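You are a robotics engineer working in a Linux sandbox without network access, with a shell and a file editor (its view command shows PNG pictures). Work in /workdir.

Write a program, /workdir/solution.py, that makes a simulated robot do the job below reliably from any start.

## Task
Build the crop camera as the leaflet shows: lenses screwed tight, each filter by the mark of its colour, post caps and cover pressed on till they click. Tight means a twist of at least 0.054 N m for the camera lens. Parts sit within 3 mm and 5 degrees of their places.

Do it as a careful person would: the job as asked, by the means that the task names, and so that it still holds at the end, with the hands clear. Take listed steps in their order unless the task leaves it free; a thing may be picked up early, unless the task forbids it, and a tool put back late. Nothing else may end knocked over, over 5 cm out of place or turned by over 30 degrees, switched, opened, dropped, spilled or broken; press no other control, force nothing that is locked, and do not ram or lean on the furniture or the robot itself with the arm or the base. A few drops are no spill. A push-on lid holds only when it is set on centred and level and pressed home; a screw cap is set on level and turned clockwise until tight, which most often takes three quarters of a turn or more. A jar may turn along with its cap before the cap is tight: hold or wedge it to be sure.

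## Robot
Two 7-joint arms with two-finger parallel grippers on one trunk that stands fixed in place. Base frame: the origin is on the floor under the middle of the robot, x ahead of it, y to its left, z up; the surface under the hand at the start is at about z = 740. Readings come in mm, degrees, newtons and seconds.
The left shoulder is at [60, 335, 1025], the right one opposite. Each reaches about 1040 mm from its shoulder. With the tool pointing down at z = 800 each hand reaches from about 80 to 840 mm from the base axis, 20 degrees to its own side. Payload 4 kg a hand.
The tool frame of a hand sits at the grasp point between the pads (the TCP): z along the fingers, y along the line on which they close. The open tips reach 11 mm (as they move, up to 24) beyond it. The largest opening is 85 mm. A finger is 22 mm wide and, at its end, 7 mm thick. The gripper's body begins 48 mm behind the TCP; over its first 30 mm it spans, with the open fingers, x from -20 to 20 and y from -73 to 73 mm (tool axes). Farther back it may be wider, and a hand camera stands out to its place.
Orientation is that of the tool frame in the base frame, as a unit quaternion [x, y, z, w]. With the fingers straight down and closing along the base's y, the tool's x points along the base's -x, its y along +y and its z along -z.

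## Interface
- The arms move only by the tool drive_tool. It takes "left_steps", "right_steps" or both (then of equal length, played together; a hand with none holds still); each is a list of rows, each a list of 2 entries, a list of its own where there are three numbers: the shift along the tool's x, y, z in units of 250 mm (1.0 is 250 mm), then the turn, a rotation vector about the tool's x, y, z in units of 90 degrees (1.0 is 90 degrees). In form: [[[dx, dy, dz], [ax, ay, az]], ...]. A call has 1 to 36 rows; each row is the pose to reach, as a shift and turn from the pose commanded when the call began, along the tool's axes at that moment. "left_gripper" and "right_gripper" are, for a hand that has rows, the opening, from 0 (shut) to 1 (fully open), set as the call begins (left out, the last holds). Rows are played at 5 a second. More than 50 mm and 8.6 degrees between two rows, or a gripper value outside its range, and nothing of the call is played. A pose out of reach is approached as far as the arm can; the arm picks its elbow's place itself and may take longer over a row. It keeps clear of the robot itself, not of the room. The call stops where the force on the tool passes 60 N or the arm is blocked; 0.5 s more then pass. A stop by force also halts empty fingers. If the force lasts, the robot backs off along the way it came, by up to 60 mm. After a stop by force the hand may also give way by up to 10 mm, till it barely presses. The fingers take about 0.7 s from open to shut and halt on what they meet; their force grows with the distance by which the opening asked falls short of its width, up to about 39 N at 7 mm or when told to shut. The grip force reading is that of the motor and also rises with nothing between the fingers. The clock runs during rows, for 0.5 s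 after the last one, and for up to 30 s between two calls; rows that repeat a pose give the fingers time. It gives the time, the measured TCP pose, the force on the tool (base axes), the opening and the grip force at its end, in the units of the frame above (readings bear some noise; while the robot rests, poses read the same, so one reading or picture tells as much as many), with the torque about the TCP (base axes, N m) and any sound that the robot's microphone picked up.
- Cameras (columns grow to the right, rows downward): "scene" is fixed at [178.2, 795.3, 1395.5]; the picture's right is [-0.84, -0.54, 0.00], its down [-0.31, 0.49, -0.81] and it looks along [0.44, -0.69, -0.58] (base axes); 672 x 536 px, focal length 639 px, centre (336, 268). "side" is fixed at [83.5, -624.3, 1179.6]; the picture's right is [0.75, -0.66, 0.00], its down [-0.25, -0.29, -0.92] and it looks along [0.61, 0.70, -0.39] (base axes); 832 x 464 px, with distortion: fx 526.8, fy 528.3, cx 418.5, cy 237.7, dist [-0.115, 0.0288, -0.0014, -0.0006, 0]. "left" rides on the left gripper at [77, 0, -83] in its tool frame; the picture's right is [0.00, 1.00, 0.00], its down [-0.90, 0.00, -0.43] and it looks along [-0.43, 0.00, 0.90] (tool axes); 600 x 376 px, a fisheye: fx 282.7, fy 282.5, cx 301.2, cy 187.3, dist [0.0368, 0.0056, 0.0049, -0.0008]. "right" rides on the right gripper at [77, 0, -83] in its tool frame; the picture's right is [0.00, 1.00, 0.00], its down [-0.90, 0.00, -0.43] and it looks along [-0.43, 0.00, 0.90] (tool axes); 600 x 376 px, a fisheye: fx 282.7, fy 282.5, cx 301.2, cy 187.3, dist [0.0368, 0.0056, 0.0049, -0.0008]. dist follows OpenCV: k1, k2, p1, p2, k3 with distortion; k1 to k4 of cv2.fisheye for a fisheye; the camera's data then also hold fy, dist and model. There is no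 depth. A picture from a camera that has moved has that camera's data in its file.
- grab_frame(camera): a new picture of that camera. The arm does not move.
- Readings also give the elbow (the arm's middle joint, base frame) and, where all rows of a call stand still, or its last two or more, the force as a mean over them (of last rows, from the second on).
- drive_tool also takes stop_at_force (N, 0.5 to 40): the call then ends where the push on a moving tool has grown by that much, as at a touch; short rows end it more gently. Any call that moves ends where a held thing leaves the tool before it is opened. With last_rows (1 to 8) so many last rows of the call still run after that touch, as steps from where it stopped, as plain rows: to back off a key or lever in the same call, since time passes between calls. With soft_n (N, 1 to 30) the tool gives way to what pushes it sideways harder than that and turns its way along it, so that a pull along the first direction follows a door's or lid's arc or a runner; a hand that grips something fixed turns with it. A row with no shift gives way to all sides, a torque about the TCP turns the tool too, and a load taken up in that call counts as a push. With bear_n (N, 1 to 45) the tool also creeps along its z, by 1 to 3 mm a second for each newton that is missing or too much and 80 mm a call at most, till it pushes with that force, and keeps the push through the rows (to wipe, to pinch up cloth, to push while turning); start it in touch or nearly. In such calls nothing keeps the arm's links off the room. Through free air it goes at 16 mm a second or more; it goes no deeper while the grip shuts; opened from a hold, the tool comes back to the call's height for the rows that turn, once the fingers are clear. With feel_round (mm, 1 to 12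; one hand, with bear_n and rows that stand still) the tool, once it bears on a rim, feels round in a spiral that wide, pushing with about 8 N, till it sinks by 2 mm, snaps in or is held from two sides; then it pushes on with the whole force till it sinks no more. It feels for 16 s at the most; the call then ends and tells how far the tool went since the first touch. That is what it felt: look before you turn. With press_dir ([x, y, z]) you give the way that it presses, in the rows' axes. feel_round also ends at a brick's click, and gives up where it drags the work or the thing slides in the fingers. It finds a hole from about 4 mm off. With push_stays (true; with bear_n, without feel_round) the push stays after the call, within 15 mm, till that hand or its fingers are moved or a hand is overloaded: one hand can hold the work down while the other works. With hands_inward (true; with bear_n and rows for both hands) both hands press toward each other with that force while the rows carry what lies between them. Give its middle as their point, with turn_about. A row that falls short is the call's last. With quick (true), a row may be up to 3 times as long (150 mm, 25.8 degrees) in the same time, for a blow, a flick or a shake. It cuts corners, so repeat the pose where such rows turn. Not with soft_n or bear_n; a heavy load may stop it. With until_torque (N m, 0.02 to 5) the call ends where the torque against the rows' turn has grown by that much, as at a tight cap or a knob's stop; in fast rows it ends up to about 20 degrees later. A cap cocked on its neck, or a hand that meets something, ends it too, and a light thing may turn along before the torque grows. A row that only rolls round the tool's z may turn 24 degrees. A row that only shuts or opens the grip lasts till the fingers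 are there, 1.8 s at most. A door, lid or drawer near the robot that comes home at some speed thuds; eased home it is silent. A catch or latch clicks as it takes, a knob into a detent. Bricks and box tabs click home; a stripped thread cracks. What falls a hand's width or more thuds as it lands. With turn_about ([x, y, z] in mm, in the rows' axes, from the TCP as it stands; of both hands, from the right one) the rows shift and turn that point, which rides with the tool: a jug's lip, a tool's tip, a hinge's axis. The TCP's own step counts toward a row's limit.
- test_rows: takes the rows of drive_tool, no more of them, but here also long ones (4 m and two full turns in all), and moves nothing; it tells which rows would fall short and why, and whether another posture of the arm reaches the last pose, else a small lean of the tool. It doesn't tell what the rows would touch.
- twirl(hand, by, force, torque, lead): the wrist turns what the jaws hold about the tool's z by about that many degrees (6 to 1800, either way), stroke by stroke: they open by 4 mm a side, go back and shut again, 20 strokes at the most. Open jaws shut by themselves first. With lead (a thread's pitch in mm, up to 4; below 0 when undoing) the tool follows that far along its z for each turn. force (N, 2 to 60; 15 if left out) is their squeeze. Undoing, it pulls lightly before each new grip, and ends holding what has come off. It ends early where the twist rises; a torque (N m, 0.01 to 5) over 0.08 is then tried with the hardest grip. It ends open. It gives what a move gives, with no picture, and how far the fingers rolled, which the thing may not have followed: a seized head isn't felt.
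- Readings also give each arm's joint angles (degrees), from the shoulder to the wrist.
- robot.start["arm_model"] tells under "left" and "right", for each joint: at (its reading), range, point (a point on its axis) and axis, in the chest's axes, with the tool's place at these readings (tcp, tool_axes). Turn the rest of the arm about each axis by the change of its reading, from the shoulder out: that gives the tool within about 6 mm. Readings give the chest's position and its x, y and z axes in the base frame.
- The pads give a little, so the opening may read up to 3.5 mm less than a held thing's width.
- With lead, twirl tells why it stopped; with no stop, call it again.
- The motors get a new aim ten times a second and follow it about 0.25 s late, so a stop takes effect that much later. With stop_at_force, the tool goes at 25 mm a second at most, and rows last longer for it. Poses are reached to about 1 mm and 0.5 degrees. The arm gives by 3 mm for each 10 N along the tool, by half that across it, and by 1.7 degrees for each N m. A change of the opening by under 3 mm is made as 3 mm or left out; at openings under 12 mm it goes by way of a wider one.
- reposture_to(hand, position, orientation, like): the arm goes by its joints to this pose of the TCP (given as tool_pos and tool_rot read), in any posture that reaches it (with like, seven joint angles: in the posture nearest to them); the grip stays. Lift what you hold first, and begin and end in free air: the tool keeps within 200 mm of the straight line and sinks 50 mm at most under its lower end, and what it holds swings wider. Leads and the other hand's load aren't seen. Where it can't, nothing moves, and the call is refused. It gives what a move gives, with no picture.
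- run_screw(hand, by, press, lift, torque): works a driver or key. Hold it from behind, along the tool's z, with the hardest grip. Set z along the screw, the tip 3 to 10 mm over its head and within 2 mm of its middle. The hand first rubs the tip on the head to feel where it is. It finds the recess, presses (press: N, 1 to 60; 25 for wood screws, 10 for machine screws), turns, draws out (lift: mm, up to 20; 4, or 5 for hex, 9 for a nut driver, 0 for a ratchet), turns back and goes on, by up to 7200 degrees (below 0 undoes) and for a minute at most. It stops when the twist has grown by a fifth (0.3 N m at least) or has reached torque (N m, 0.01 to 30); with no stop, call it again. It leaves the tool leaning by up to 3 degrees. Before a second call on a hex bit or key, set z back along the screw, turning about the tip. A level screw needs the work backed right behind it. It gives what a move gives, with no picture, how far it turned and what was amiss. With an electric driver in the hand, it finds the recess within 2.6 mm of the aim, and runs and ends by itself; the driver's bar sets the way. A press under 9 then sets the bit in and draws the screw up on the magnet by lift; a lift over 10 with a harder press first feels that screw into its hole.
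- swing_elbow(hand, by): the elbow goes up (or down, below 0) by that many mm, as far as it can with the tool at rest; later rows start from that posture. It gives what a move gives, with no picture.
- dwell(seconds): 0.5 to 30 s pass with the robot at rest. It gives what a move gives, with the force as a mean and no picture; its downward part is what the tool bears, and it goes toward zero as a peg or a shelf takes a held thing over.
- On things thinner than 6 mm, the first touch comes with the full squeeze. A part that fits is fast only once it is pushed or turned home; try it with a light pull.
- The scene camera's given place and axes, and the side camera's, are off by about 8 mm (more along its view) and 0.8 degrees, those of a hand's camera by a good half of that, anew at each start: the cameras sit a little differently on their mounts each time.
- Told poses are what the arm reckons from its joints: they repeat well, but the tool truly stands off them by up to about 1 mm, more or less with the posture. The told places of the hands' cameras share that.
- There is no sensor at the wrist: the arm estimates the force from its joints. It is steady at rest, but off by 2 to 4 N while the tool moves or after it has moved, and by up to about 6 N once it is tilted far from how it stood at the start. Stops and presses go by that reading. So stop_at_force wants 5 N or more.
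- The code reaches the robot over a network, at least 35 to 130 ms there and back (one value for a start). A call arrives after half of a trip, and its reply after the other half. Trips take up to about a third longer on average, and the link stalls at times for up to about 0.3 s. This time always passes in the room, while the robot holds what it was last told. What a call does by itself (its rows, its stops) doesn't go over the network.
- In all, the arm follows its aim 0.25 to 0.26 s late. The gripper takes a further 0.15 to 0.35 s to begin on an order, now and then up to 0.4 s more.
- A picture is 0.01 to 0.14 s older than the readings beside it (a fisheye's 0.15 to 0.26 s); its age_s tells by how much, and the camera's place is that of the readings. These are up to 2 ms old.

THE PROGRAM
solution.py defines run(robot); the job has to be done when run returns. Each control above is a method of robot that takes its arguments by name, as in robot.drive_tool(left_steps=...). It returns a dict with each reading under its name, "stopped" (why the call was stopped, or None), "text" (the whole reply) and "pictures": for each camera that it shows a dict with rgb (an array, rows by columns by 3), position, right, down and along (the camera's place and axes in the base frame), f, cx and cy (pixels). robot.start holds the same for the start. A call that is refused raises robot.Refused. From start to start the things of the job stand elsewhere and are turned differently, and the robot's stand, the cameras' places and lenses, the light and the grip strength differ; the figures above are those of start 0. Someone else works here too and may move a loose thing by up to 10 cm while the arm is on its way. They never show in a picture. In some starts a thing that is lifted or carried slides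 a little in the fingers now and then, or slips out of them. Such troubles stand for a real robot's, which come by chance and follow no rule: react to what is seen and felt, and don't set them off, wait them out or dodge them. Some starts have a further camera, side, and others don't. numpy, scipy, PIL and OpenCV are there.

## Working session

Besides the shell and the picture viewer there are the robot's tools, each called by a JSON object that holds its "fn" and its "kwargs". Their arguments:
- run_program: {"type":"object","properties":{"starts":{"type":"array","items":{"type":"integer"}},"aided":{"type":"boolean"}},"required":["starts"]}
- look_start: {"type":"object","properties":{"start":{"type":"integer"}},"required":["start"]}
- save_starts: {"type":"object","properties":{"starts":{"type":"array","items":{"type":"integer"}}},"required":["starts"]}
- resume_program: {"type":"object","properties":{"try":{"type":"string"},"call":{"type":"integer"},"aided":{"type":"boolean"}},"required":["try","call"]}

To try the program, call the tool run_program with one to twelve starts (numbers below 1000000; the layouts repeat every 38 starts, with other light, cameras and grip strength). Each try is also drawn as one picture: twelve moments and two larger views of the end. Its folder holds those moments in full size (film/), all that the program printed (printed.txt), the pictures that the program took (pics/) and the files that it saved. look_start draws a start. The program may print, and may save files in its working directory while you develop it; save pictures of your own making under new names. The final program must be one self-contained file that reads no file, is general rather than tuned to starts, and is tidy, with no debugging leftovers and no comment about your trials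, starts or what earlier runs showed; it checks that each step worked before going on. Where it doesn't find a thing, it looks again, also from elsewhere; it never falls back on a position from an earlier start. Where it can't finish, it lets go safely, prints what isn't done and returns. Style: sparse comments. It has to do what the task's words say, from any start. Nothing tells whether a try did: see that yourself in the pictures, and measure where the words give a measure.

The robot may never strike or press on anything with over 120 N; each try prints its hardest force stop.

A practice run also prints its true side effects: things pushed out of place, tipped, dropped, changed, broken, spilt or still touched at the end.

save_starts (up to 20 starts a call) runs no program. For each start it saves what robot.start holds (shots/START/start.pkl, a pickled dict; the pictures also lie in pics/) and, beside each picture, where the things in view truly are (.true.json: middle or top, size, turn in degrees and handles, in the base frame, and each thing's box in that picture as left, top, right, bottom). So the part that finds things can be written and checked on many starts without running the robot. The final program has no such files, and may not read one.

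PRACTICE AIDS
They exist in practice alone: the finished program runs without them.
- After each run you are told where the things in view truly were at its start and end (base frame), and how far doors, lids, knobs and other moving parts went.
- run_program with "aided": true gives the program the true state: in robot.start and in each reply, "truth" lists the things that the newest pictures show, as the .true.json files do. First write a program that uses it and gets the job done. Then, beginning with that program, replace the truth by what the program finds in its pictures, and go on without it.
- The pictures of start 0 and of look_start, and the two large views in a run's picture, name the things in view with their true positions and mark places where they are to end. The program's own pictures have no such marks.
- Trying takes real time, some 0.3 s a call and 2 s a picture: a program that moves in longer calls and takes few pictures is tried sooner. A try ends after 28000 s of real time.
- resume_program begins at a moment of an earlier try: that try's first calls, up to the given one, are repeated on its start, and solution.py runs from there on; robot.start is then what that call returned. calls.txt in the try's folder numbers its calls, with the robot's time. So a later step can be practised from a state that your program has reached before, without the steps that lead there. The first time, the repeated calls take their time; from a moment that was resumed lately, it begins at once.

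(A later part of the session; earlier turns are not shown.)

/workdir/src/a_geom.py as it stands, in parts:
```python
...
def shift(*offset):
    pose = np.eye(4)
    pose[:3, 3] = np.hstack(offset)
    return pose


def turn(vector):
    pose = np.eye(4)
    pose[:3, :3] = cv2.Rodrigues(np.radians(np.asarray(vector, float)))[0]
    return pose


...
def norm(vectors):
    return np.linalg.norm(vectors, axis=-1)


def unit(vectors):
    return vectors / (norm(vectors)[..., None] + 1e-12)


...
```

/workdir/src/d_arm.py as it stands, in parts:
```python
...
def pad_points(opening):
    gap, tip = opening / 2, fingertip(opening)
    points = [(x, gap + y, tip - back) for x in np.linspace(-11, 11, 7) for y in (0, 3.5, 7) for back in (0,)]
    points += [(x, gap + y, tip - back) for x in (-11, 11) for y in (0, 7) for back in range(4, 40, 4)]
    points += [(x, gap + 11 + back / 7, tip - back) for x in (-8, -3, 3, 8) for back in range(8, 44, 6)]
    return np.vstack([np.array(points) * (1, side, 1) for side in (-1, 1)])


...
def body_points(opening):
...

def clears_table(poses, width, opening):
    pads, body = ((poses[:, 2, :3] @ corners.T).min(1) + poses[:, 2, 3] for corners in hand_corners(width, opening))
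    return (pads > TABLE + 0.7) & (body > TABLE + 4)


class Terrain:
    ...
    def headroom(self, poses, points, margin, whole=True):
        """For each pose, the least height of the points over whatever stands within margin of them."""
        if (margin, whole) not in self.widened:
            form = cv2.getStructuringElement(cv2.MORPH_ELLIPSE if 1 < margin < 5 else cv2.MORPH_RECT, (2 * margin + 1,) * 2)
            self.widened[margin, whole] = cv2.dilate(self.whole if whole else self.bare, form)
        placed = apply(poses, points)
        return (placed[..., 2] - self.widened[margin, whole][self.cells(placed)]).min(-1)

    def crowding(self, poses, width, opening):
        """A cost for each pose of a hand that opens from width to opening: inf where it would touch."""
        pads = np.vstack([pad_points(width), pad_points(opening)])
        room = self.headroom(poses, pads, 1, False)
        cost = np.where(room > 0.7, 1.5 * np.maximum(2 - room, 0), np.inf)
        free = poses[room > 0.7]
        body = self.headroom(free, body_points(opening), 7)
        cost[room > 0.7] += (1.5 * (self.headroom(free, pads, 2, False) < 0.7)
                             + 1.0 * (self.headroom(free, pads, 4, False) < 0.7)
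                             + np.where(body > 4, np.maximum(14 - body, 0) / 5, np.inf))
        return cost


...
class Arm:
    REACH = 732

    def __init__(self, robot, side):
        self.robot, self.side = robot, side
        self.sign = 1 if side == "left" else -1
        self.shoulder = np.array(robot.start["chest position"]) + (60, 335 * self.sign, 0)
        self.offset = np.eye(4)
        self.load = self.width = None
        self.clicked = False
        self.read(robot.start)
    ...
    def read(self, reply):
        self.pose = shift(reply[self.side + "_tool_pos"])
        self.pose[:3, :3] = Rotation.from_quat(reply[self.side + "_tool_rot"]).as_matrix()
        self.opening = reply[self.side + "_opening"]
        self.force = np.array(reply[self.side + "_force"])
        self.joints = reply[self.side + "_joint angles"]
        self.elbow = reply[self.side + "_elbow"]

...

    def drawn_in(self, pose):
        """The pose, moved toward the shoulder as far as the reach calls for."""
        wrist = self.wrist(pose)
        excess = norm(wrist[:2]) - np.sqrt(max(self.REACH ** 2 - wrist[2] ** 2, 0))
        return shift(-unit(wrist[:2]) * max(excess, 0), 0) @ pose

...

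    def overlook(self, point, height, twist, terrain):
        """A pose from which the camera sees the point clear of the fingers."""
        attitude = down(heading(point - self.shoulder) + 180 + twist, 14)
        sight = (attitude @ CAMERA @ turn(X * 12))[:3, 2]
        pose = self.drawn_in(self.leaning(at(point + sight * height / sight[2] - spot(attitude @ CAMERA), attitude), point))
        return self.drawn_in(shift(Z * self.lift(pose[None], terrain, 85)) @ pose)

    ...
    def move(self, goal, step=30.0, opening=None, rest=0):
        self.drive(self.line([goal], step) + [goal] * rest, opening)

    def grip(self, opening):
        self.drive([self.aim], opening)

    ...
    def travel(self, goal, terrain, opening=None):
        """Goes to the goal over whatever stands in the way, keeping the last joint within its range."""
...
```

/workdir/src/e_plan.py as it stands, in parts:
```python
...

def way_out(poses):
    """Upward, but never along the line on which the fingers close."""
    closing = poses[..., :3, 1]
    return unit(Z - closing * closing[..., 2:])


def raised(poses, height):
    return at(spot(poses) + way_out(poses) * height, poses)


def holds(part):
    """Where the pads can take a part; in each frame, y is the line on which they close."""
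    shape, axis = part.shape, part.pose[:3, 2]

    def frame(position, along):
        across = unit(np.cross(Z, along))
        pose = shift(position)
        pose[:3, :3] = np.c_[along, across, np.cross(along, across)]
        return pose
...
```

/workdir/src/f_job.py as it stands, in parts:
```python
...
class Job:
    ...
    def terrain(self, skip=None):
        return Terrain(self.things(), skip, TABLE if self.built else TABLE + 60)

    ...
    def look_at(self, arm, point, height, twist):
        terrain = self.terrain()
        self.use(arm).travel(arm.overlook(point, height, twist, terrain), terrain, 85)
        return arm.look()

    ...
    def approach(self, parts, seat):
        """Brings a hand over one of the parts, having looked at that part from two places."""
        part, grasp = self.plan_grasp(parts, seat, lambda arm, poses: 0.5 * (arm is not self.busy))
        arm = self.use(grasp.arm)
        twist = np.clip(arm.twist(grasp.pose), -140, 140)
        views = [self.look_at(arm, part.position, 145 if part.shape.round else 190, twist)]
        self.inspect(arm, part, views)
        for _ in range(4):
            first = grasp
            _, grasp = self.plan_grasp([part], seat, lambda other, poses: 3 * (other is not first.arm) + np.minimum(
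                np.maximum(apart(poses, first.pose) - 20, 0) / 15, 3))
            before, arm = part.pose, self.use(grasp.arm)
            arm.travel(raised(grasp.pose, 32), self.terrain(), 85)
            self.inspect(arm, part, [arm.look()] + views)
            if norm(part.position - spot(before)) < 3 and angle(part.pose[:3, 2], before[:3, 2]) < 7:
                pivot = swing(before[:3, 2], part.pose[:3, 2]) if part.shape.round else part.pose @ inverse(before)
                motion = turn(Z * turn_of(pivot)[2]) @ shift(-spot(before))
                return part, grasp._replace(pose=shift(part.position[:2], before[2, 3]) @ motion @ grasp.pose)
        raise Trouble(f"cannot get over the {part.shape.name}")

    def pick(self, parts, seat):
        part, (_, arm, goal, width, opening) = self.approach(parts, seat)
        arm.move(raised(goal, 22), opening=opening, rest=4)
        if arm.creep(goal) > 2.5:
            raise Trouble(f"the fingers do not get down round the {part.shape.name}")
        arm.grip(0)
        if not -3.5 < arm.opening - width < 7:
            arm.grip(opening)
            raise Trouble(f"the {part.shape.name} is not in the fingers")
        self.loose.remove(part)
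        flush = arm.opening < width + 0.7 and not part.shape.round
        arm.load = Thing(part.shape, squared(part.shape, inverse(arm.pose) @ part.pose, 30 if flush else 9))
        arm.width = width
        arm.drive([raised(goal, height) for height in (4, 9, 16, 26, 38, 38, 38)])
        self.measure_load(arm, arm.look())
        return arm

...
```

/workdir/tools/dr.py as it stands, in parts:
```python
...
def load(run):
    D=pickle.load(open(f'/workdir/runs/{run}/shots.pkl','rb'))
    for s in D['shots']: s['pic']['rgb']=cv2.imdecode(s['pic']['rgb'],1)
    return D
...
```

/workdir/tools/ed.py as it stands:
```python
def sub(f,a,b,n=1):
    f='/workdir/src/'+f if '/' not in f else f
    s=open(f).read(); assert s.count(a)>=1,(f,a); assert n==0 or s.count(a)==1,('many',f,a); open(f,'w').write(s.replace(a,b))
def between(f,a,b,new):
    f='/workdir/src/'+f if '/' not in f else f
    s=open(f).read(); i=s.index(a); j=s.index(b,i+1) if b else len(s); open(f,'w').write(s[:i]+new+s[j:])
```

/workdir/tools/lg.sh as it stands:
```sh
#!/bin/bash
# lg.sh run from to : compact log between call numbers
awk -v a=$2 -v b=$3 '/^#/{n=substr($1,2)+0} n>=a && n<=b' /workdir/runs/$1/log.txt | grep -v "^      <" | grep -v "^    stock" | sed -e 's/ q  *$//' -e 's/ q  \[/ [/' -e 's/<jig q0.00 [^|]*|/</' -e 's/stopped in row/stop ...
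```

```bash
cd /workdir && cat > /tmp/e1.py <<'EOF'
exec(open('tools/ed.py').read())
sub('d_arm.py','    REACH = 732\n','    NEAR, REACH = 300, 732\n')
between('d_arm.py','    def drawn_in(','    def overlook(','''    def in_reach(self, pose):
        """The pose, moved toward or away from the shoulder as far as the reach calls for."""
        wrist = self.wrist(pose)
        limits = np.sqrt(np.maximum(np.square([self.NEAR, self.REACH]) - wrist[2] ** 2, 0))
        return shift(unit(wrist[:2]) * np.clip(norm(wrist[:2]), *limits) - wrist[:2], 0) @ pose

    def leaning(self, pose, pivot):
        """The pose, tipped about a point as far as the reach calls for."""
        axis = np.cross(Z, unit((self.shoulder - pivot) * (1, 1, 0))) * np.sign(norm(self.wrist(pose)) - 500)
        poses = shift(pivot) @ np.array([turn(axis * lean) for lean in np.arange(0, 25, 0.5)]) @ shift(-pivot) @ pose
        spans = norm(self.wrist(poses[:-1]) + Z * 10)
        return poses[np.append((spans > self.NEAR) & (spans < self.REACH), True).argmax()]

''')
for f in ('d_arm.py','f_job.py'): sub(f,'drawn_in','in_reach',0)
EOF
python3 /tmp/e1.py; tools/lg.sh 019_start7 230 283 170 | grep -v "work\|travel\|evidence"
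```

```text
#232 436s r grip/_dropping 1 [704.3,149.0,830.4 yaw -125 tilt 22 roll -0] F -2,-1,1 op 0.0   
    TROUBLE DROP lens 
#233 438s r grip/_dropping 1 [704.2,149.1,830.4 yaw -125 tilt 22 roll -0] F -2,-1,1 op 6.0   
#234 440s r move/_dropping 4 [704.4,148.2,870.4 yaw -125 tilt 22 roll -0] F -1,2,-0 op 6.0   
    fallen <post cap q0.65 690.8,37.6,772.9 t1 y116 | ERR -0.2,-0.4,-1.1 t0 y157> S72
    fallen <lens q0.57 707.4,44.8,763.2 t93 y179 | ERR -9.6,-112.2,-21.8 t90 y-86> S72
    fallen <lens q0.57 707.4,44.8,763.2 t93 y179 | ERR -9.6,-112.2,-21.8 t90 y-86> S72
    plan 0 11.09 right [713.8,-326.1,768.5 yaw -123 tilt 22 roll -0] 
    plan 0 5.45 right [707.9,-148.0,777.9 yaw 105 tilt 22 roll -0] 
    plan 0 15.41 right [641.3,-116.9,769.4 yaw -178 tilt 23 roll -8] 
    plan 0 inf None None 
    update <lens q0.69 709.3,-153.1,754.2 t0 y86 | ERR 0.3,-0.1,0.2 t0 y-91> S73
    plan 0 5.45 right [707.9,-148.2,777.9 yaw 105 tilt 22 roll -0] 
    update <lens q0.60 709.2,-153.1,754.1 t0 y89 | ERR 0.2,-0.1,0.1 t0 y-91> S74
#243 462s r move/_dropping 5 [708.0,-148.1,800.4 yaw 105 tilt 22 roll -0] F -1,2,1 op 28.1   
#244 464s r creep/_dropping 8 [708.3,-148.0,778.2 yaw 105 tilt 22 roll -0] F 0,0,2 op 28.1   
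#245 470s r grip/_dropping 1 [709.2,-147.6,779.1 yaw 105 tilt 22 roll -0] F 2,1,3 op 20.8   
#246 472s r pick/_dropping 7 [707.4,-149.0,815.5 yaw 105 tilt 22 roll -0] F -1,2,-1 op 20.8   
    load <lens q0.19 708.6,-154.4,790.5 t0 y45 | ERR 1.6,0.6,-0.5 t1 y-99> change 0.21,0.28,0.06 S75
    goal 1.63 [706.8,151.9,810.5 yaw -125 tilt 22 roll 0] 
    load <lens q0.13 710.2,156.0,809.8 t0 y-51 | ERR -0.8,1.0,-0.2 t0 y31> change -0.19,0.30,-0.01 S76
#250 478s r move/_dropping 4 [708.2,153.7,830.3 yaw -125 tilt 23 roll 0] F -4,-2,10 op 20.8   
    load <lens q0.13 711.6,157.9,805.4 t1 y48 | ERR -1.4,0.9,-0.6 t0 y31> change -0.22,0.31,-0.07 S77
#252 480s r move/_dropping 3 [709.1,153.8,829.7 yaw -125 tilt 23 roll 0] F -5,-2,12 op 20.8   
#253 482s r creep/_dropping 7 [709.8,155.1,829.9 yaw -125 tilt 23 roll 0] F -3,0,1 op 20.8   ['stop 6: force']
    down 19.43 
#254 484s r creep/_dropping 13 [711.4,156.4,829.9 yaw -125 tilt 24 roll 0] F -1,1,2 op 20.8   ['stop 8: force']
    down 19.43 
#255 501s r set_in/feel 3 [709.0,155.1,829.5 yaw -124 tilt 24 roll 1] F 0,0,9 op 20.8   ['the right tool went since the first touch: [-2.2, -0.6, -0.2]']
    felt 0.99,2.65,19.03 
#256 503s r move/_dropping 4 [706.1,154.2,845.8 yaw -125 tilt 23 roll 0] F -1,-1,-1 op 20.8   
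    goal 1.03 [708.0,152.5,810.5 yaw -125 tilt 22 roll 0] 
#258 505s r move/_dropping 3 [707.7,151.9,835.6 yaw -125 tilt 22 roll 0] F -2,0,-2 op 20.8   
    load <lens q0.11 710.9,155.9,810.6 t0 y23 | ERR -1.1,0.9,-0.4 t1 y30> change -0.31,0.34,-0.09 S78
#260 507s r move/_dropping 4 [708.0,152.0,820.9 yaw -125 tilt 22 roll -0] F -1,-0,3 op 20.8   
    load <lens q0.15 711.5,156.0,795.9 t0 y80 | ERR -0.5,0.0,-1.1 t0 y30> change -0.16,0.56,-0.03 S79
#262 508s r move/_dropping 3 [708.1,152.0,821.0 yaw -125 tilt 22 roll -0] F -3,-1,5 op 20.8   
#263 510s r creep/_dropping 7 [708.5,151.7,820.9 yaw -126 tilt 22 roll -0] F -2,-1,3 op 20.8   ['stop 5: force']
    down 10.43 
#264 512s r creep/_dropping 8 [708.1,151.8,820.7 yaw -125 tilt 23 roll -0] F -1,-0,3 op 20.8   ['stop 7: force']
    down 10.23 
#265 529s r set_in/feel 3 [707.4,154.5,819.1 yaw -127 tilt 23 roll -0] F -5,-2,10 op 20.8   ['the right tool went since the first touch: [-0.5, 2.9, -1.6]']
    felt -0.44,2.11,8.63 
#266 531s r move/_dropping 4 [707.5,152.7,834.9 yaw -126 tilt 22 roll 0] F -1,-0,-2 op 20.8   
    goal 1.03 [707.8,152.4,810.5 yaw -125 tilt 22 roll 0] 
#268 533s r move/_dropping 3 [707.4,151.8,834.0 yaw -126 tilt 22 roll -0] F -1,1,1 op 20.8   
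    load <lens q0.13 710.6,156.2,809.0 t1 y166 | ERR -1.4,0.2,-1.0 t1 y26> change 0.10,0.27,0.05 S80
#270 535s r move/_dropping 4 [707.5,151.5,818.9 yaw -126 tilt 22 roll -0] F -1,0,2 op 20.8   
    load <lens q0.14 710.9,155.9,793.9 t0 y164 | ERR -1.1,-0.1,-1.1 t1 y26> change 0.22,0.36,0.09 S81
#272 536s r move/_dropping 3 [707.6,151.8,818.9 yaw -126 tilt 22 roll -0] F -1,-1,5 op 20.8   
#273 538s r creep/_dropping 7 [707.5,151.8,818.7 yaw -125 tilt 23 roll -0] F -1,-0,3 op 20.8   ['stop 5: force']
    down 8.23 
#274 540s r creep/_dropping 7 [707.3,151.6,818.7 yaw -125 tilt 23 roll -0] F -2,-0,3 op 20.8   ['stop 6: force']
    down 8.23 
#275 557s r set_in/feel 3 [708.2,153.1,818.2 yaw -127 tilt 23 roll -0] F -0,0,6 op 20.8   ['the right tool went since the first touch: [0.4, 1.1, -0.7]']
    felt 0.50,0.71,7.73 
#276 558s r move/_dropping 4 [707.0,150.7,835.6 yaw -127 tilt 22 roll -0] F 1,1,-2 op 20.8   
    TROUBLE the lens does not go in 
#277 560s r move/_dropping 4 [707.4,150.5,874.8 yaw -126 tilt 22 roll -0] F -3,2,-1 op 20.8   
    goal 0.57 [548.6,114.8,776.5 yaw -105 tilt 22 roll 0] 
    load <lens q0.15 550.2,119.3,770.4 t0 y-21 | ERR -0.8,-0.7,-0.6 t1 y42> change 0.41,0.45,0.18 S82
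#280 564s r move/_dropping 1 [549.5,114.3,791.1 yaw -105 tilt 22 roll -0] F -1,0,-1 op 20.8   
#281 566s r creep/_dropping 8 [549.3,114.3,775.5 yaw -105 tilt 22 roll -0] F -3,-1,0 op 20.4   ['stop 8: force']
#282 567s r grip/_dropping 1 [548.4,113.7,775.8 yaw -105 tilt 22 roll -0] F -3,0,-0 op 24.8   
#283 569s r let_go/_dropping 5 [549.1,114.1,820.9 yaw -105 tilt 22 roll 0] F -2,-0,-0 op 24.8   
    DETOUR lens 
    plan 0 11.09 right [713.8,-326.1,768.5 yaw -123 tilt 22 roll -0] 
    plan 0 15.41 right [641.3,-116.9,769.4 yaw -178 tilt 23 roll -8] 
    plan 0 inf None None 
    plan 0 1.27 left [550.7,119.5,767.6 yaw 60 tilt 0 roll -0] 
```

```bash
cd /workdir && python3 tools/dr.py 019_start7 2 600 71:raw 72:full 75:raw 76:raw
```

```text
(no output)
```

View /workdir/v/a.png

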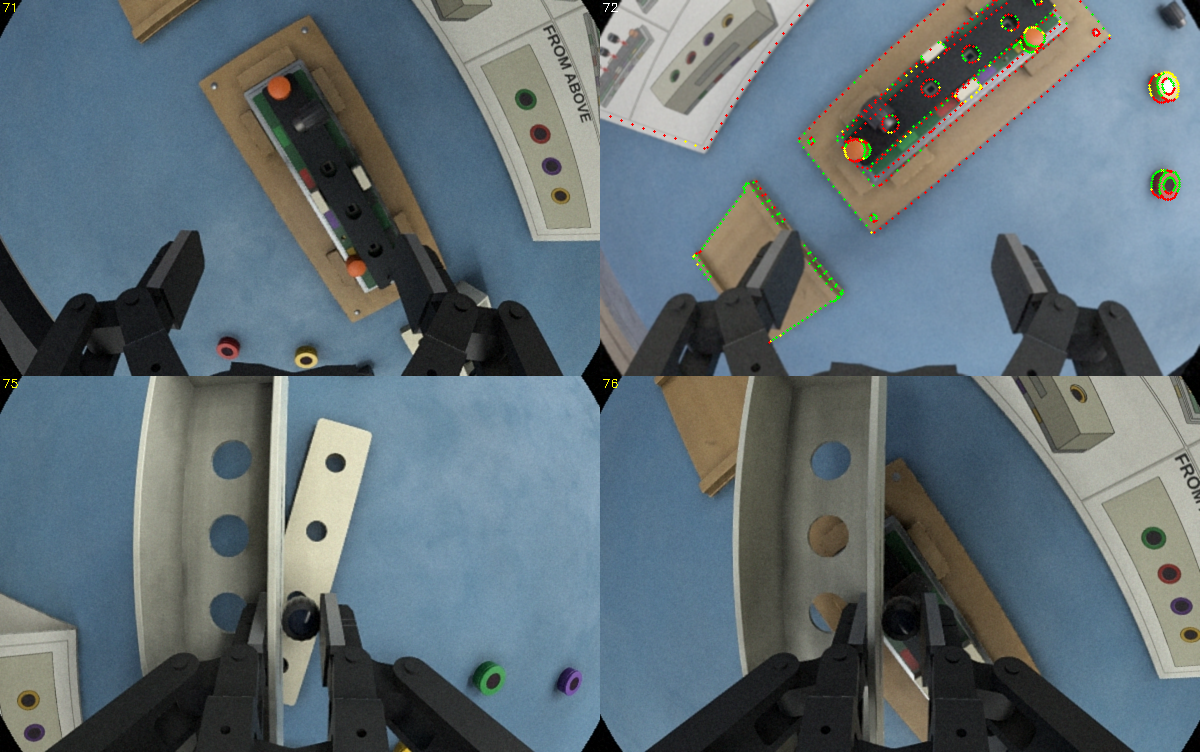

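```bash
cd /workdir && grep -n "cover" runs/019_start7/log.txt | head -12 | cut -c1-200; python3 tools/dr.py 019_start7 3 500 1:raw 4:raw 5:raw 73:raw 74:raw 50:raw
```

```text
19:      <cover q0.83 783.0,-138.8,761.7 t0 y98 | ERR -0.0,0.2,-0.3 t0 y-82>
121:      <cover q0.83 783.0,-138.8,761.7 t0 y98 | ERR -0.0,0.2,-0.3 t0 y-82>
172:    update <cover q0.14 784.3,-138.9,761.4 t0 y101 | ERR 30.3,15.1,-10.6 t151 y-94> S38
389:      <cover q0.31 761.6,-166.0,762.1 t0 y90 | ERR 8.6,0.0,-3.9 t169 y-90> 
405:    update <cover q0.14 761.4,-165.5,762.7 t0 y90 | ERR 8.4,0.5,-3.3 t169 y-90> S69
626:      <cover q0.51 525.4,148.1,761.7 t0 y60 | ERR -0.6,0.1,-0.3 t180 y60> 
634:    update <cover q0.51 525.1,148.2,761.7 t0 y60 | ERR -0.9,0.2,-0.3 t180 y60> S99
639:    update <cover q0.43 525.3,148.0,762.2 t0 y60 | ERR -0.7,0.0,0.2 t180 y60> S101
652:      <cover q0.43 525.3,148.0,762.2 t0 y60 | ERR -0.7,0.0,0.2 t180 y60>
662:    update <cover q0.51 524.9,147.9,761.9 t0 y60 | ERR -1.1,-0.1,-0.1 t180 y60> S102
672:    update <cover q0.43 525.3,148.1,762.2 t0 y60 | ERR -0.7,0.1,0.2 t180 y60> S105
685:      <cover q0.43 525.3,148.1,762.2 t0 y60 | ERR -0.7,0.1,0.2 t180 y60>
```

View /workdir/v/a.png

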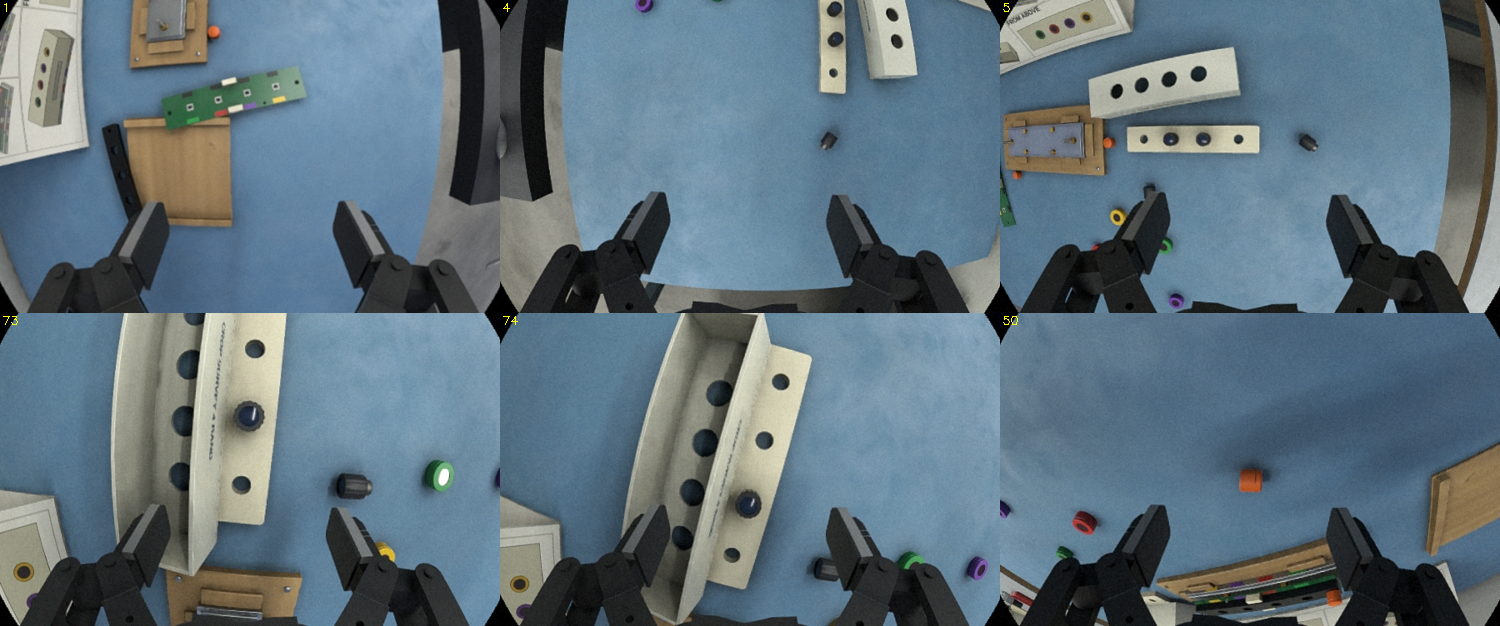

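```bash
cd /workdir && tools/lg.sh 019_start7 62 114 200 | grep -v "work\|evidence"; python3 - <<'EOF'
import pickle
D=pickle.load(open('runs/019_start7/shots.pkl','rb'))
for i,s in enumerate(D['shots'][:40]):
    for t in s['truth']:
        if t['name'].endswith('cover') or 'cover' in t['name']: print(i,s['n'],t['centre'],t['tilt'],end=' | ')
EOF
```

```text
#62 117s l let_go/_dropping 5 [710.7,127.9,838.3 yaw 90 tilt 8 roll 0] F -2,-1,-0 op 32.5   
#63 119s l move/_dropping 5 [710.8,127.9,838.2 yaw 90 tilt 8 roll 0] F -2,-1,-0 op 85.2   
    check <lens mount q0.38 710.1,99.3,771.6 t0 y-90 | ERR -0.9,0.3,-0.4 t0 y-90> 0.15,-0.01,-0.40 S23
    plan 0 5.99 left [704.7,-47.5,768.0 yaw -90 tilt 15 roll -0] 
    plan 0 2.55 left [639.5,194.9,765.7 yaw 180 tilt 0 roll -0] 
#65 123s l travel/_dropping 14 [590.0,195.6,793.1 yaw -180 tilt 14 roll 0] F -0,-2,0 op 85.2   
    update <post cap q0.80 644.8,194.0,747.0 t0 y158 | ERR -0.2,-1.0,0.0 t0 y162> S24
    plan 0 2.55 left [638.8,194.0,765.7 yaw 180 tilt 0 roll -0] 
#67 125s l travel/_dropping 4 [639.0,194.3,797.3 yaw 180 tilt 0 roll -0] F 0,-1,0 op 85.2   
    update <post cap q0.84 644.8,194.0,746.9 t0 y-96 | ERR -0.2,-1.0,-0.1 t0 y162> S25
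#69 126s l move/_dropping 5 [638.9,193.7,787.5 yaw 180 tilt 0 roll 0] F 0,-1,0 op 25.2   
#70 129s l creep/_dropping 8 [638.9,194.2,765.1 yaw 180 tilt 0 roll 0] F -1,-1,-0 op 25.2   
#71 130s l grip/_dropping 1 [639.0,194.2,765.5 yaw 180 tilt 0 roll 0] F 0,-1,0 op 14.8   
#72 132s l pick/_dropping 7 [639.4,193.9,803.3 yaw 180 tilt 0 roll 0] F -1,-1,0 op 14.8   
    load <post cap q0.29 645.3,193.6,784.6 t0 y-92 | ERR -0.7,-0.4,-0.4 t0 y163> change 0.10,0.21,0.16 S26
    goal 0.00 [704.1,185.3,803.6 yaw 180 tilt 0 roll -0] 
#74 133s l travel/_dropping 3 [704.5,185.8,832.7 yaw 180 tilt 0 roll 0] F -0,-1,1 op 29.6   
#75 135s l grip/_dropping 1 [704.5,185.7,832.7 yaw 180 tilt 0 roll 0] F 0,-0,1 op 0.0   
    TROUBLE DROP post cap 
#76 136s l grip/_dropping 1 [704.5,185.7,832.7 yaw 180 tilt 0 roll 0] F 0,-0,1 op 6.0   
#77 138s l move/_dropping 4 [704.5,185.1,873.7 yaw 180 tilt 0 roll 0] F 0,-1,-0 op 6.0   
#78 139s l travel/_dropping 4 [653.5,185.5,881.5 yaw 180 tilt 14 roll 0] F -0,-2,0 op 84.8   
#80 143s l travel/_dropping 16 [720.1,241.6,881.0 yaw 80 tilt 14 roll -0] F -0,-2,-0 op 84.8   
    fallen <post cap q0.68 673.3,234.9,747.1 t180 y-26 | ERR -1.7,1.9,-8.9 t180 y167> S28
    plan 0 5.99 left [704.7,-47.5,768.0 yaw -90 tilt 15 roll -0] 
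    plan 0 inf None None 
#82 149s l travel/_dropping 20 [694.9,-30.2,815.9 yaw -131 tilt 11 roll 6] F -0,-0,-0 op 84.8   
#83 151s l travel/_dropping 7 [688.7,-97.4,799.3 yaw -94 tilt 15 roll 13] F -0,0,-0 op 84.8   
    update <post cap q0.71 704.9,-47.9,747.0 t0 y136 | ERR -0.1,-0.9,-0.0 t0 y117> S29
    plan 0 6.11 left [704.9,-48.2,768.0 yaw -90 tilt 15 roll -0] 
#85 153s l travel/_dropping 7 [705.3,-48.6,800.4 yaw -90 tilt 15 roll -0] F -2,-1,-0 op 84.8   
    update <post cap q0.71 705.0,-47.9,746.7 t0 y144 | ERR 0.0,-0.9,-0.3 t0 y117> S30
#87 155s l move/_dropping 5 [705.3,-48.2,789.2 yaw -90 tilt 15 roll -0] F -1,-2,-0 op 24.8   
#88 157s l creep/_dropping 8 [705.6,-49.1,778.5 yaw -90 tilt 15 roll 0] F -1,-2,1 op 24.8   ['stop 8: force']
    TROUBLE the fingers do not get down round the post cap 
#89 158s l grip/_dropping 1 [705.0,-48.8,779.2 yaw -90 tilt 15 roll -0] F -1,-2,-1 op 30.8   
#90 160s l move/_dropping 4 [704.5,-47.9,819.3 yaw -90 tilt 15 roll -1] F -1,-1,1 op 30.8   
    plan 0 6.53 left [705.1,-41.8,768.4 yaw 90 tilt 30 roll 0] 
    plan 0 inf None None 
#91 165s l travel/_dropping 21 [714.4,-3.5,827.2 yaw 117 tilt 14 roll 9] F -2,-2,0 op 85.2   
#92 167s l travel/_dropping 7 [716.3,7.0,825.8 yaw 78 tilt 14 roll 1] F -1,-2,-0 op 85.2   
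    update <post cap q0.82 704.9,-47.0,746.7 t0 y144 | ERR -0.1,-0.0,-0.3 t0 y117> S31
    plan 0 6.58 left [705.0,-44.2,769.0 yaw 90 tilt 22 roll 0] 
#94 169s l travel/_dropping 5 [706.5,-44.4,805.3 yaw 90 tilt 22 roll -0] F -1,-2,4 op 85.6   
#95 170s l move/_dropping 3 [706.6,-44.5,805.0 yaw 90 tilt 22 roll -0] F 1,-2,8 op 86.0   
    update <post cap q0.81 704.2,-46.9,746.8 t0 y162 | ERR -0.8,0.1,-0.2 t0 y117> S32
#97 172s l move/_dropping 5 [705.0,-44.2,799.6 yaw 90 tilt 22 roll -0] F -4,0,13 op 28.4   
#98 174s l creep/_dropping 8 [707.5,-44.5,798.4 yaw 90 tilt 22 roll -1] F -2,-2,1 op 28.1   ['stop 5: force']
    TROUBLE the fingers do not get down round the post cap 
#99 175s l grip/_dropping 1 [707.4,-44.9,798.1 yaw 90 tilt 22 roll -1] F -0,-2,1 op 33.5   
#100 176s l move/_dropping 4 [707.1,-45.3,837.7 yaw 90 tilt 22 roll -1] F -1,-1,0 op 34.0   
#101 180s l travel/_dropping 12 [545.5,250.1,962.5 yaw 20 tilt 12 roll 0] F 0,-3,-1 op 85.2   
#103 183s l travel/_dropping 14 [583.3,350.2,960.4 yaw 110 tilt 15 roll -0] F -0,-1,1 op 85.2   
#105 187s l travel/_dropping 15 [679.7,244.8,955.7 yaw -160 tilt 20 roll -0] F -1,0,-1 op 85.2   
#107 190s l travel/_dropping 12 [380.7,450.0,998.7 yaw -127 tilt 0 roll 0] F -1,-1,-0 op 85.2   
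#108 193s r travel/_dropping 10 [544.1,-249.2,962.1 yaw -20 tilt 12 roll 0] F -2,-1,1 op 85.2   
#110 196s r travel/_dropping 14 [582.6,-350.4,960.0 yaw -110 tilt 15 roll 0] F -0,1,-1 op 85.2   
#112 200s r travel/_dropping 15 [678.8,-244.5,956.2 yaw 160 tilt 20 roll 0] F -0,1,-0 op 85.2   
    update <cover q0.14 784.3,-138.9,761.4 t0 y101 | ERR 30.3,15.1,-10.6 t151 y-94> S38
    update <rack q0.57 710.6,-175.4,749.8 t0 y90> S38
    update <tray q0.72 699.5,382.1,745.3 t0 y90> S38
    update <green filter q0.85 548.4,-129.4,746.1 t0 y26 | ERR -0.6,-0.4,0.1 t0 y-114> S38
    update <red filter q0.86 521.0,-2.2,745.9 t0 y31 | ERR -0.0,-0.2,-0.1 t0 y121> S38
    update <purple filter q0.81 439.4,-136.7,746.0 t0 y-56 | ERR -0.6,-0.7,0.0 t0 y-108> S38
    update <post cap q0.72 705.7,-47.3,746.7 t0 y156 | ERR 0.7,-0.3,-0.3 t0 y117> S38
    update <lens q0.74 706.2,-337.9,748.7 t90 y-123 | ERR 1.2,0.1,-0.3 t90 y-124> S38
    update <lens q0.46 709.4,-198.9,761.0 t0 y102 | ERR 0.4,-0.9,7.0 t0 y-90> S38
    update <lens q0.56 710.9,-154.0,754.3 t0 y-169 | ERR 1.9,-1.0,0.3 t0 y-91> S38
    update <lens q0.59 629.8,-114.4,748.7 t90 y-177 | ERR -0.2,-0.4,-0.3 t90 y-179> S38
    update <post cap q0.53 674.4,232.6,756.0 t180 y38 | ERR -0.6,-0.4,0.0 t180 y167> S38
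    plan 0 5.33 left [705.8,-44.4,769.0 yaw 90 tilt 22 roll 0] 
    plan 0 inf None None 
#114 206s r travel/_dropping 12 [379.4,-450.2,999.2 yaw 127 tilt 0 roll 0] F 0,0,1 op 85.2   
0 2 [783.0, -139.0, 762.0] 0 | 1 4 [783.0, -139.0, 762.0] 0 | 2 6 [783.0, -139.0, 762.0] 0 | 3 9 [783.0, -139.0, 762.0] 0 | 4 11 [783.0, -139.0, 762.0] 0 | 5 13 [783.0, -139.0, 762.0] 0 | 6 15 [783.0, -139.0, 762.0] 0 | 7 17 [783.0, -139.0, 762.0] 0 | 8 19 [783.0, -139.0, 762.0] 0 | 9 22 [783.0, -139.0, 762.0] 0 | 10 24 [783.0, -139.0, 762.0] 0 | 11 26 [783.0, -139.0, 762.0] 0 | 12 28 [783.0, -139.0, 762.0] 0 | 13 30 [783.0, -139.0, 762.0] 0 | 14 35 [783.0, -139.0, 762.0] 0 | 15 37 [783.0, -139.0, 762.0] 0 | 16 39 [783.0, -139.0, 762.0] 0 | 17 45 [783.0, -139.0, 762.0] 0 | 18 47 [783.0, -139.0, 762.0] 0 | 19 49 [783.0, -139.0, 762.0] 0 | 20 54 [783.0, -139.0, 762.0] 0 | 21 56 [783.0, -139.0, 762.0] 0 | 22 58 [783.0, -139.0, 762.0] 0 | 23 64 [783.0, -139.0, 762.0] 0 | 24 66 [783.0, -139.0, 762.0] 0 | 25 68 [783.0, -139.0, 762.0] 0 | 26 73 [783.0, -139.0, 762.0] 0 | 27 79 [783.0, -139.0, 762.0] 0 | 28 81 [783.0, -139.0, 762.0] 0 | 29 84 [783.0, -139.0, 762.0] 0 | 30 86 [783.0, -139.0, 762.0] 0 | 31 93 [755.0, -146.0, 767.0] 90 | 32 96 [755.0, -146.0, 767.0] 90 | 33 102 [754.0, -154.0, 772.0] 151 | 34 104 [754.0, -154.0, 772.0] 151 | 35 106 [754.0, -154.0, 772.0] 151 | 36 109 [754.0, -154.0, 772.0] 151 | 37 111 [754.0, -154.0, 772.0] 151 | 38 113 [754.0, -154.0, 772.0] 151 | 39 116 [754.0, -154.0, 772.0] 151 | 
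```

```bash
cd /workdir && cat > /tmp/e2.py <<'EOF'
exec(open('tools/ed.py').read())
sub('d_arm.py','''    def crowding(self, poses, width, opening):''','''    def hover(self, pose, opening):
        """The lowest pose over a grasp at which the fingers have room to open fully."""
        poses = np.array([raised(pose, height) for height in range(32, 99, 6)])
        points = np.vstack([pad_points(gap) for gap in (*range(opening, 85, 12), 85)] + [body_points(85)])
        return poses[np.append(self.headroom(poses[:-1], points, 7) > 4, True).argmax()]

    def crowding(self, poses, width, opening):''')
s=open('src/e_plan.py').read()
i=s.index('def way_out');j=s.index('def holds')
blk=s[i:j]
sub('e_plan.py',blk,'')
sub('d_arm.py','def clears_table(',blk+'def clears_table(')
sub('f_job.py','''            arm.travel(raised(grasp.pose, 32), self.terrain(), 85)
''','''            terrain = self.terrain()
            arm.travel(arm.in_reach(terrain.hover(grasp.pose, grasp.opening)), terrain, 85)
''')
sub('f_job.py','''        arm.move(raised(goal, 22), opening=opening, rest=4)
''','''        arm.grip(opening)
        arm.move(raised(goal, 22), 15, rest=1)
''')
EOF
python3 /tmp/e2.py; for x in "019_start17 50 58" "019_start17 548 562" "019_start17 662 672" "019_start26 458 470"; do echo "== $x"; tools/lg.sh $x 170 | grep -v "work\|evidence\|plan\|update"; done; grep -h "held thing left" runs/01[0-8]*/log.txt | cut -c1-200
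```

```text
== 019_start17 50 58
#50 109s l travel/_dropping 5 [670.9,232.3,803.0 yaw 128 tilt 3 roll 2] F 0,-0,-1 op 85.2   
#52 111s l move/_dropping 5 [670.2,232.1,793.4 yaw 128 tilt 3 roll 2] F 0,1,-1 op 35.7   
#53 113s l creep/_dropping 8 [669.6,232.0,770.5 yaw 128 tilt 3 roll 2] F 0,-0,1 op 35.7   
#54 114s l grip/_dropping 1 [669.4,232.0,771.8 yaw 128 tilt 3 roll 2] F 1,-1,0 op 26.1   
#55 115s l pick/_dropping 7 [670.7,232.7,809.4 yaw 128 tilt 3 roll 2] F 1,1,-2 op 0.0   ['stop 6: the held thing left the tool']
    TROUBLE left arm: stop 6: the held thing left the tool; the commanded pose is now the measured one 
#56 117s l grip/_dropping 1 [670.7,232.7,809.3 yaw 128 tilt 3 roll 2] F 1,1,-2 op 6.0   
#57 118s l move/_dropping 4 [671.8,234.3,849.2 yaw 128 tilt 3 roll 2] F 1,-1,-2 op 6.0   
#58 120s l travel/_dropping 5 [651.9,258.1,880.9 yaw 127 tilt 14 roll -0] F 1,1,-2 op 85.2   
== 019_start17 548 562
#549 987s r move/_dropping 5 [531.5,-2.2,790.0 yaw 180 tilt 22 roll 0] F -0,0,0 op 35.7   
#550 989s r creep/_dropping 8 [530.9,-2.3,767.7 yaw 180 tilt 22 roll 0] F 1,1,0 op 35.7   
#551 990s r grip/_dropping 1 [531.0,-2.3,767.8 yaw 180 tilt 22 roll 0] F 1,1,0 op 24.9   
#552 992s r pick/_dropping 7 [531.3,-2.1,805.6 yaw 180 tilt 22 roll 0] F -0,0,1 op 24.9   
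    load <red filter q0.56 522.4,-2.3,783.9 t180 y141 | ERR 0.4,-0.3,-0.1 t180 y-128> change -0.47,0.13,0.11 S167
    goal inf None 
    goal 17.78 [489.9,-141.7,761.4 yaw -90 tilt 68 roll -0] 
#554 995s r travel/_dropping 18 [503.4,-95.6,800.9 yaw -120 tilt 46 roll -27] F -1,0,2 op 0.0   ['stop 11: the held thing left the tool']
    TROUBLE right arm: stop 11: the held thing left the tool; the commanded pose is now the measured one 
#555 997s r grip/_dropping 1 [503.6,-95.2,801.2 yaw -120 tilt 46 roll -27] F -1,1,1 op 6.0   
#556 998s r move/_dropping 4 [521.0,-100.6,837.0 yaw -120 tilt 46 roll -27] F -0,2,1 op 6.0   
#557 1000s r travel/_dropping 8 [500.0,-136.0,881.3 yaw -91 tilt 14 roll -0] F 0,0,1 op 85.2   
#559 1004s r travel/_dropping 16 [444.9,-68.0,881.3 yaw 169 tilt 14 roll -0] F -1,-0,0 op 85.2   
    fallen <lens q0.36 594.5,-20.8,803.8 t113 y0 | ERR -16.5,11.2,18.8 t0 y-78> S169
#561 1020s r travel/_dropping 22 [518.4,-47.6,827.1 yaw -43 tilt 14 roll -0] F 1,1,0 op 85.2   
== 019_start17 662 672
#663 1193s r travel/_dropping 4 [493.9,-1.9,799.1 yaw 165 tilt 0 roll -0] F -0,1,0 op 85.2   
#665 1194s r move/_dropping 5 [494.6,-0.8,788.2 yaw 165 tilt 0 roll 0] F -0,-0,1 op 35.1   
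#666 1196s r creep/_dropping 8 [494.5,-0.7,766.4 yaw 165 tilt 0 roll 0] F -0,1,1 op 35.1   
#667 1198s r grip/_dropping 1 [494.5,-0.6,766.5 yaw 165 tilt 0 roll 0] F -0,1,1 op 24.3   
#668 1199s r pick/_dropping 7 [494.1,-1.2,805.0 yaw 165 tilt 0 roll 0] F 0,1,0 op 0.0   ['stop 7: the held thing left the tool']
    TROUBLE right arm: stop 7: the held thing left the tool; the commanded pose is now the measured one 
    TROUBLE SKIPPED red filter 
#669 1200s r grip/_dropping 1 [494.1,-1.1,805.0 yaw 165 tilt 0 roll 0] F 0,1,0 op 6.0   
#670 1202s r move/_dropping 4 [494.6,-1.3,845.0 yaw 165 tilt 0 roll 0] F -1,0,0 op 6.0   
#671 1203s r travel/_dropping 4 [436.5,14.4,880.9 yaw 165 tilt 14 roll -0] F -0,0,0 op 85.2   
== 019_start26 458 470
#458 798s l move/_dropping 5 [468.6,62.2,784.1 yaw 75 tilt 60 roll 0] F 1,-2,1 op 35.1   
#459 800s l creep/_dropping 8 [468.8,62.2,762.8 yaw 75 tilt 60 roll 0] F -0,-0,1 op 35.1   
#460 801s l grip/_dropping 1 [468.6,63.1,762.1 yaw 75 tilt 60 roll -0] F -0,-1,-0 op 24.0   
#461 803s l pick/_dropping 7 [468.7,62.5,800.6 yaw 75 tilt 60 roll -0] F 0,-0,-0 op 24.0   
    load <red filter q0.47 464.0,45.8,784.4 t180 y97 | ERR -1.0,-0.2,0.4 t180 y1> change -0.06,0.25,0.31 S137
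    goal inf None 
    goal 12.74 [482.1,105.8,769.7 yaw 60 tilt 30 roll 0] 
#463 807s l travel/_dropping 15 [482.6,106.2,790.1 yaw 60 tilt 30 roll 0] F 0,-2,-1 op 0.0   ['stop 15: the held thing left the tool']
    TROUBLE left arm: stop 15: the held thing left the tool; the commanded pose is now the measured one 
#464 808s l grip/_dropping 1 [482.6,106.2,790.1 yaw 60 tilt 30 roll 0] F 0,-2,-1 op 5.9   
#465 810s l move/_dropping 4 [482.6,106.0,830.2 yaw 60 tilt 30 roll -0] F 0,-1,-1 op 5.9   
#466 812s l travel/_dropping 9 [500.6,175.9,881.2 yaw 80 tilt 14 roll -0] F 0,-1,0 op 85.3   
#468 816s l travel/_dropping 16 [433.4,120.4,881.1 yaw 180 tilt 14 roll -0] F -1,-1,-0 op 85.3   
#470 822s l travel/_dropping 21 [536.3,170.2,816.2 yaw 42 tilt 14 roll 0] F 0,-0,-1 op 85.3   
#108 190s l put_down/travel 11 [430.7,0.1,801.0 yaw 60 tilt 2 roll -0] F -1,0,0 op 0.0 q 8,57,-58,94,53,59,37 ['stopped in row 9 (left hand): the held thing left the tool']
    TROUBLE left arm: stopped in row 9 (left hand): the held thing left the tool; the commanded pose is now the measured one 
END sim 506 real 669 cpu 30 ['#64 TROUBLE left arm: stopped in row 3 (left hand): it sank and bears again, or is held from two sides; the commanded pose is now the measured one', '#106 TROUBLE left ar
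#58 108s l line_up/travel 11 [493.4,242.2,821.2 yaw 131 tilt 1 roll -1] F -1,-0,0 op 0.0 q -19,46,-50,104,45,52,-3 ['stopped in row 3 (left hand): the held thing left the tool']
    TROUBLE left arm: stopped in row 3 (left hand): the held thing left the tool; the commanded pose is now the measured one 
#136 243s l line_up/travel 10 [660.9,185.1,834.4 yaw -90 tilt 0 roll -0] F -2,-0,-0 op 0.0 q 13,53,-1,62,1,65,-104 ['stopped in row 9 (left hand): the held thing left the tool']
    TROUBLE left arm: stopped in row 9 (left hand): the held thing left the tool; the commanded pose is now the measured one 
END sim 482 real 631 cpu 35 ['#58 TROUBLE left arm: stopped in row 3 (left hand): the held thing left the tool; the commanded pose is now the measured one', '#102 TROUBLE the post cap does not go in w
#479 901s r line_up/travel 9 [593.4,-71.9,827.2 yaw 96 tilt 0 roll 0] F -0,1,0 op 0.0 q 32,50,12,71,-10,60,-103 e1294  ['stopped in row 5 (right hand): the held thing left the tool']
    TROUBLE right arm: stopped in row 5 (right hand): the held thing left the tool; the commanded pose is now the measured one 
END sim 1251 real 1468 cpu 88 elbow 1083 ['#34 TROUBLE the board is not in the fingers', '#43 TROUBLE the board is not where it was', '#77 TROUBLE the lens mount does not go in with this grip', '#88 T
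#502 940s r line_up/travel 8 [591.5,-72.2,838.1 yaw -50 tilt 0 roll 0] F 1,1,-0 op 0.0 q 7,56,-42,70,37,67,81 e1265  ['stopped in row 6 (right hand): the held thing left the tool']
    TROUBLE right arm: stopped in row 6 (right hand): the held thing left the tool; the commanded pose is now the measured one 
END sim 1039 real 1333 cpu 75 elbow 902 ['#41 DETOUR board', '#200 TROUBLE the lens is not where it was', '#217 DETOUR lens', '#289 DETOUR lens', '#355 TROUBLE the lens is not where it was', '#373 DET
```

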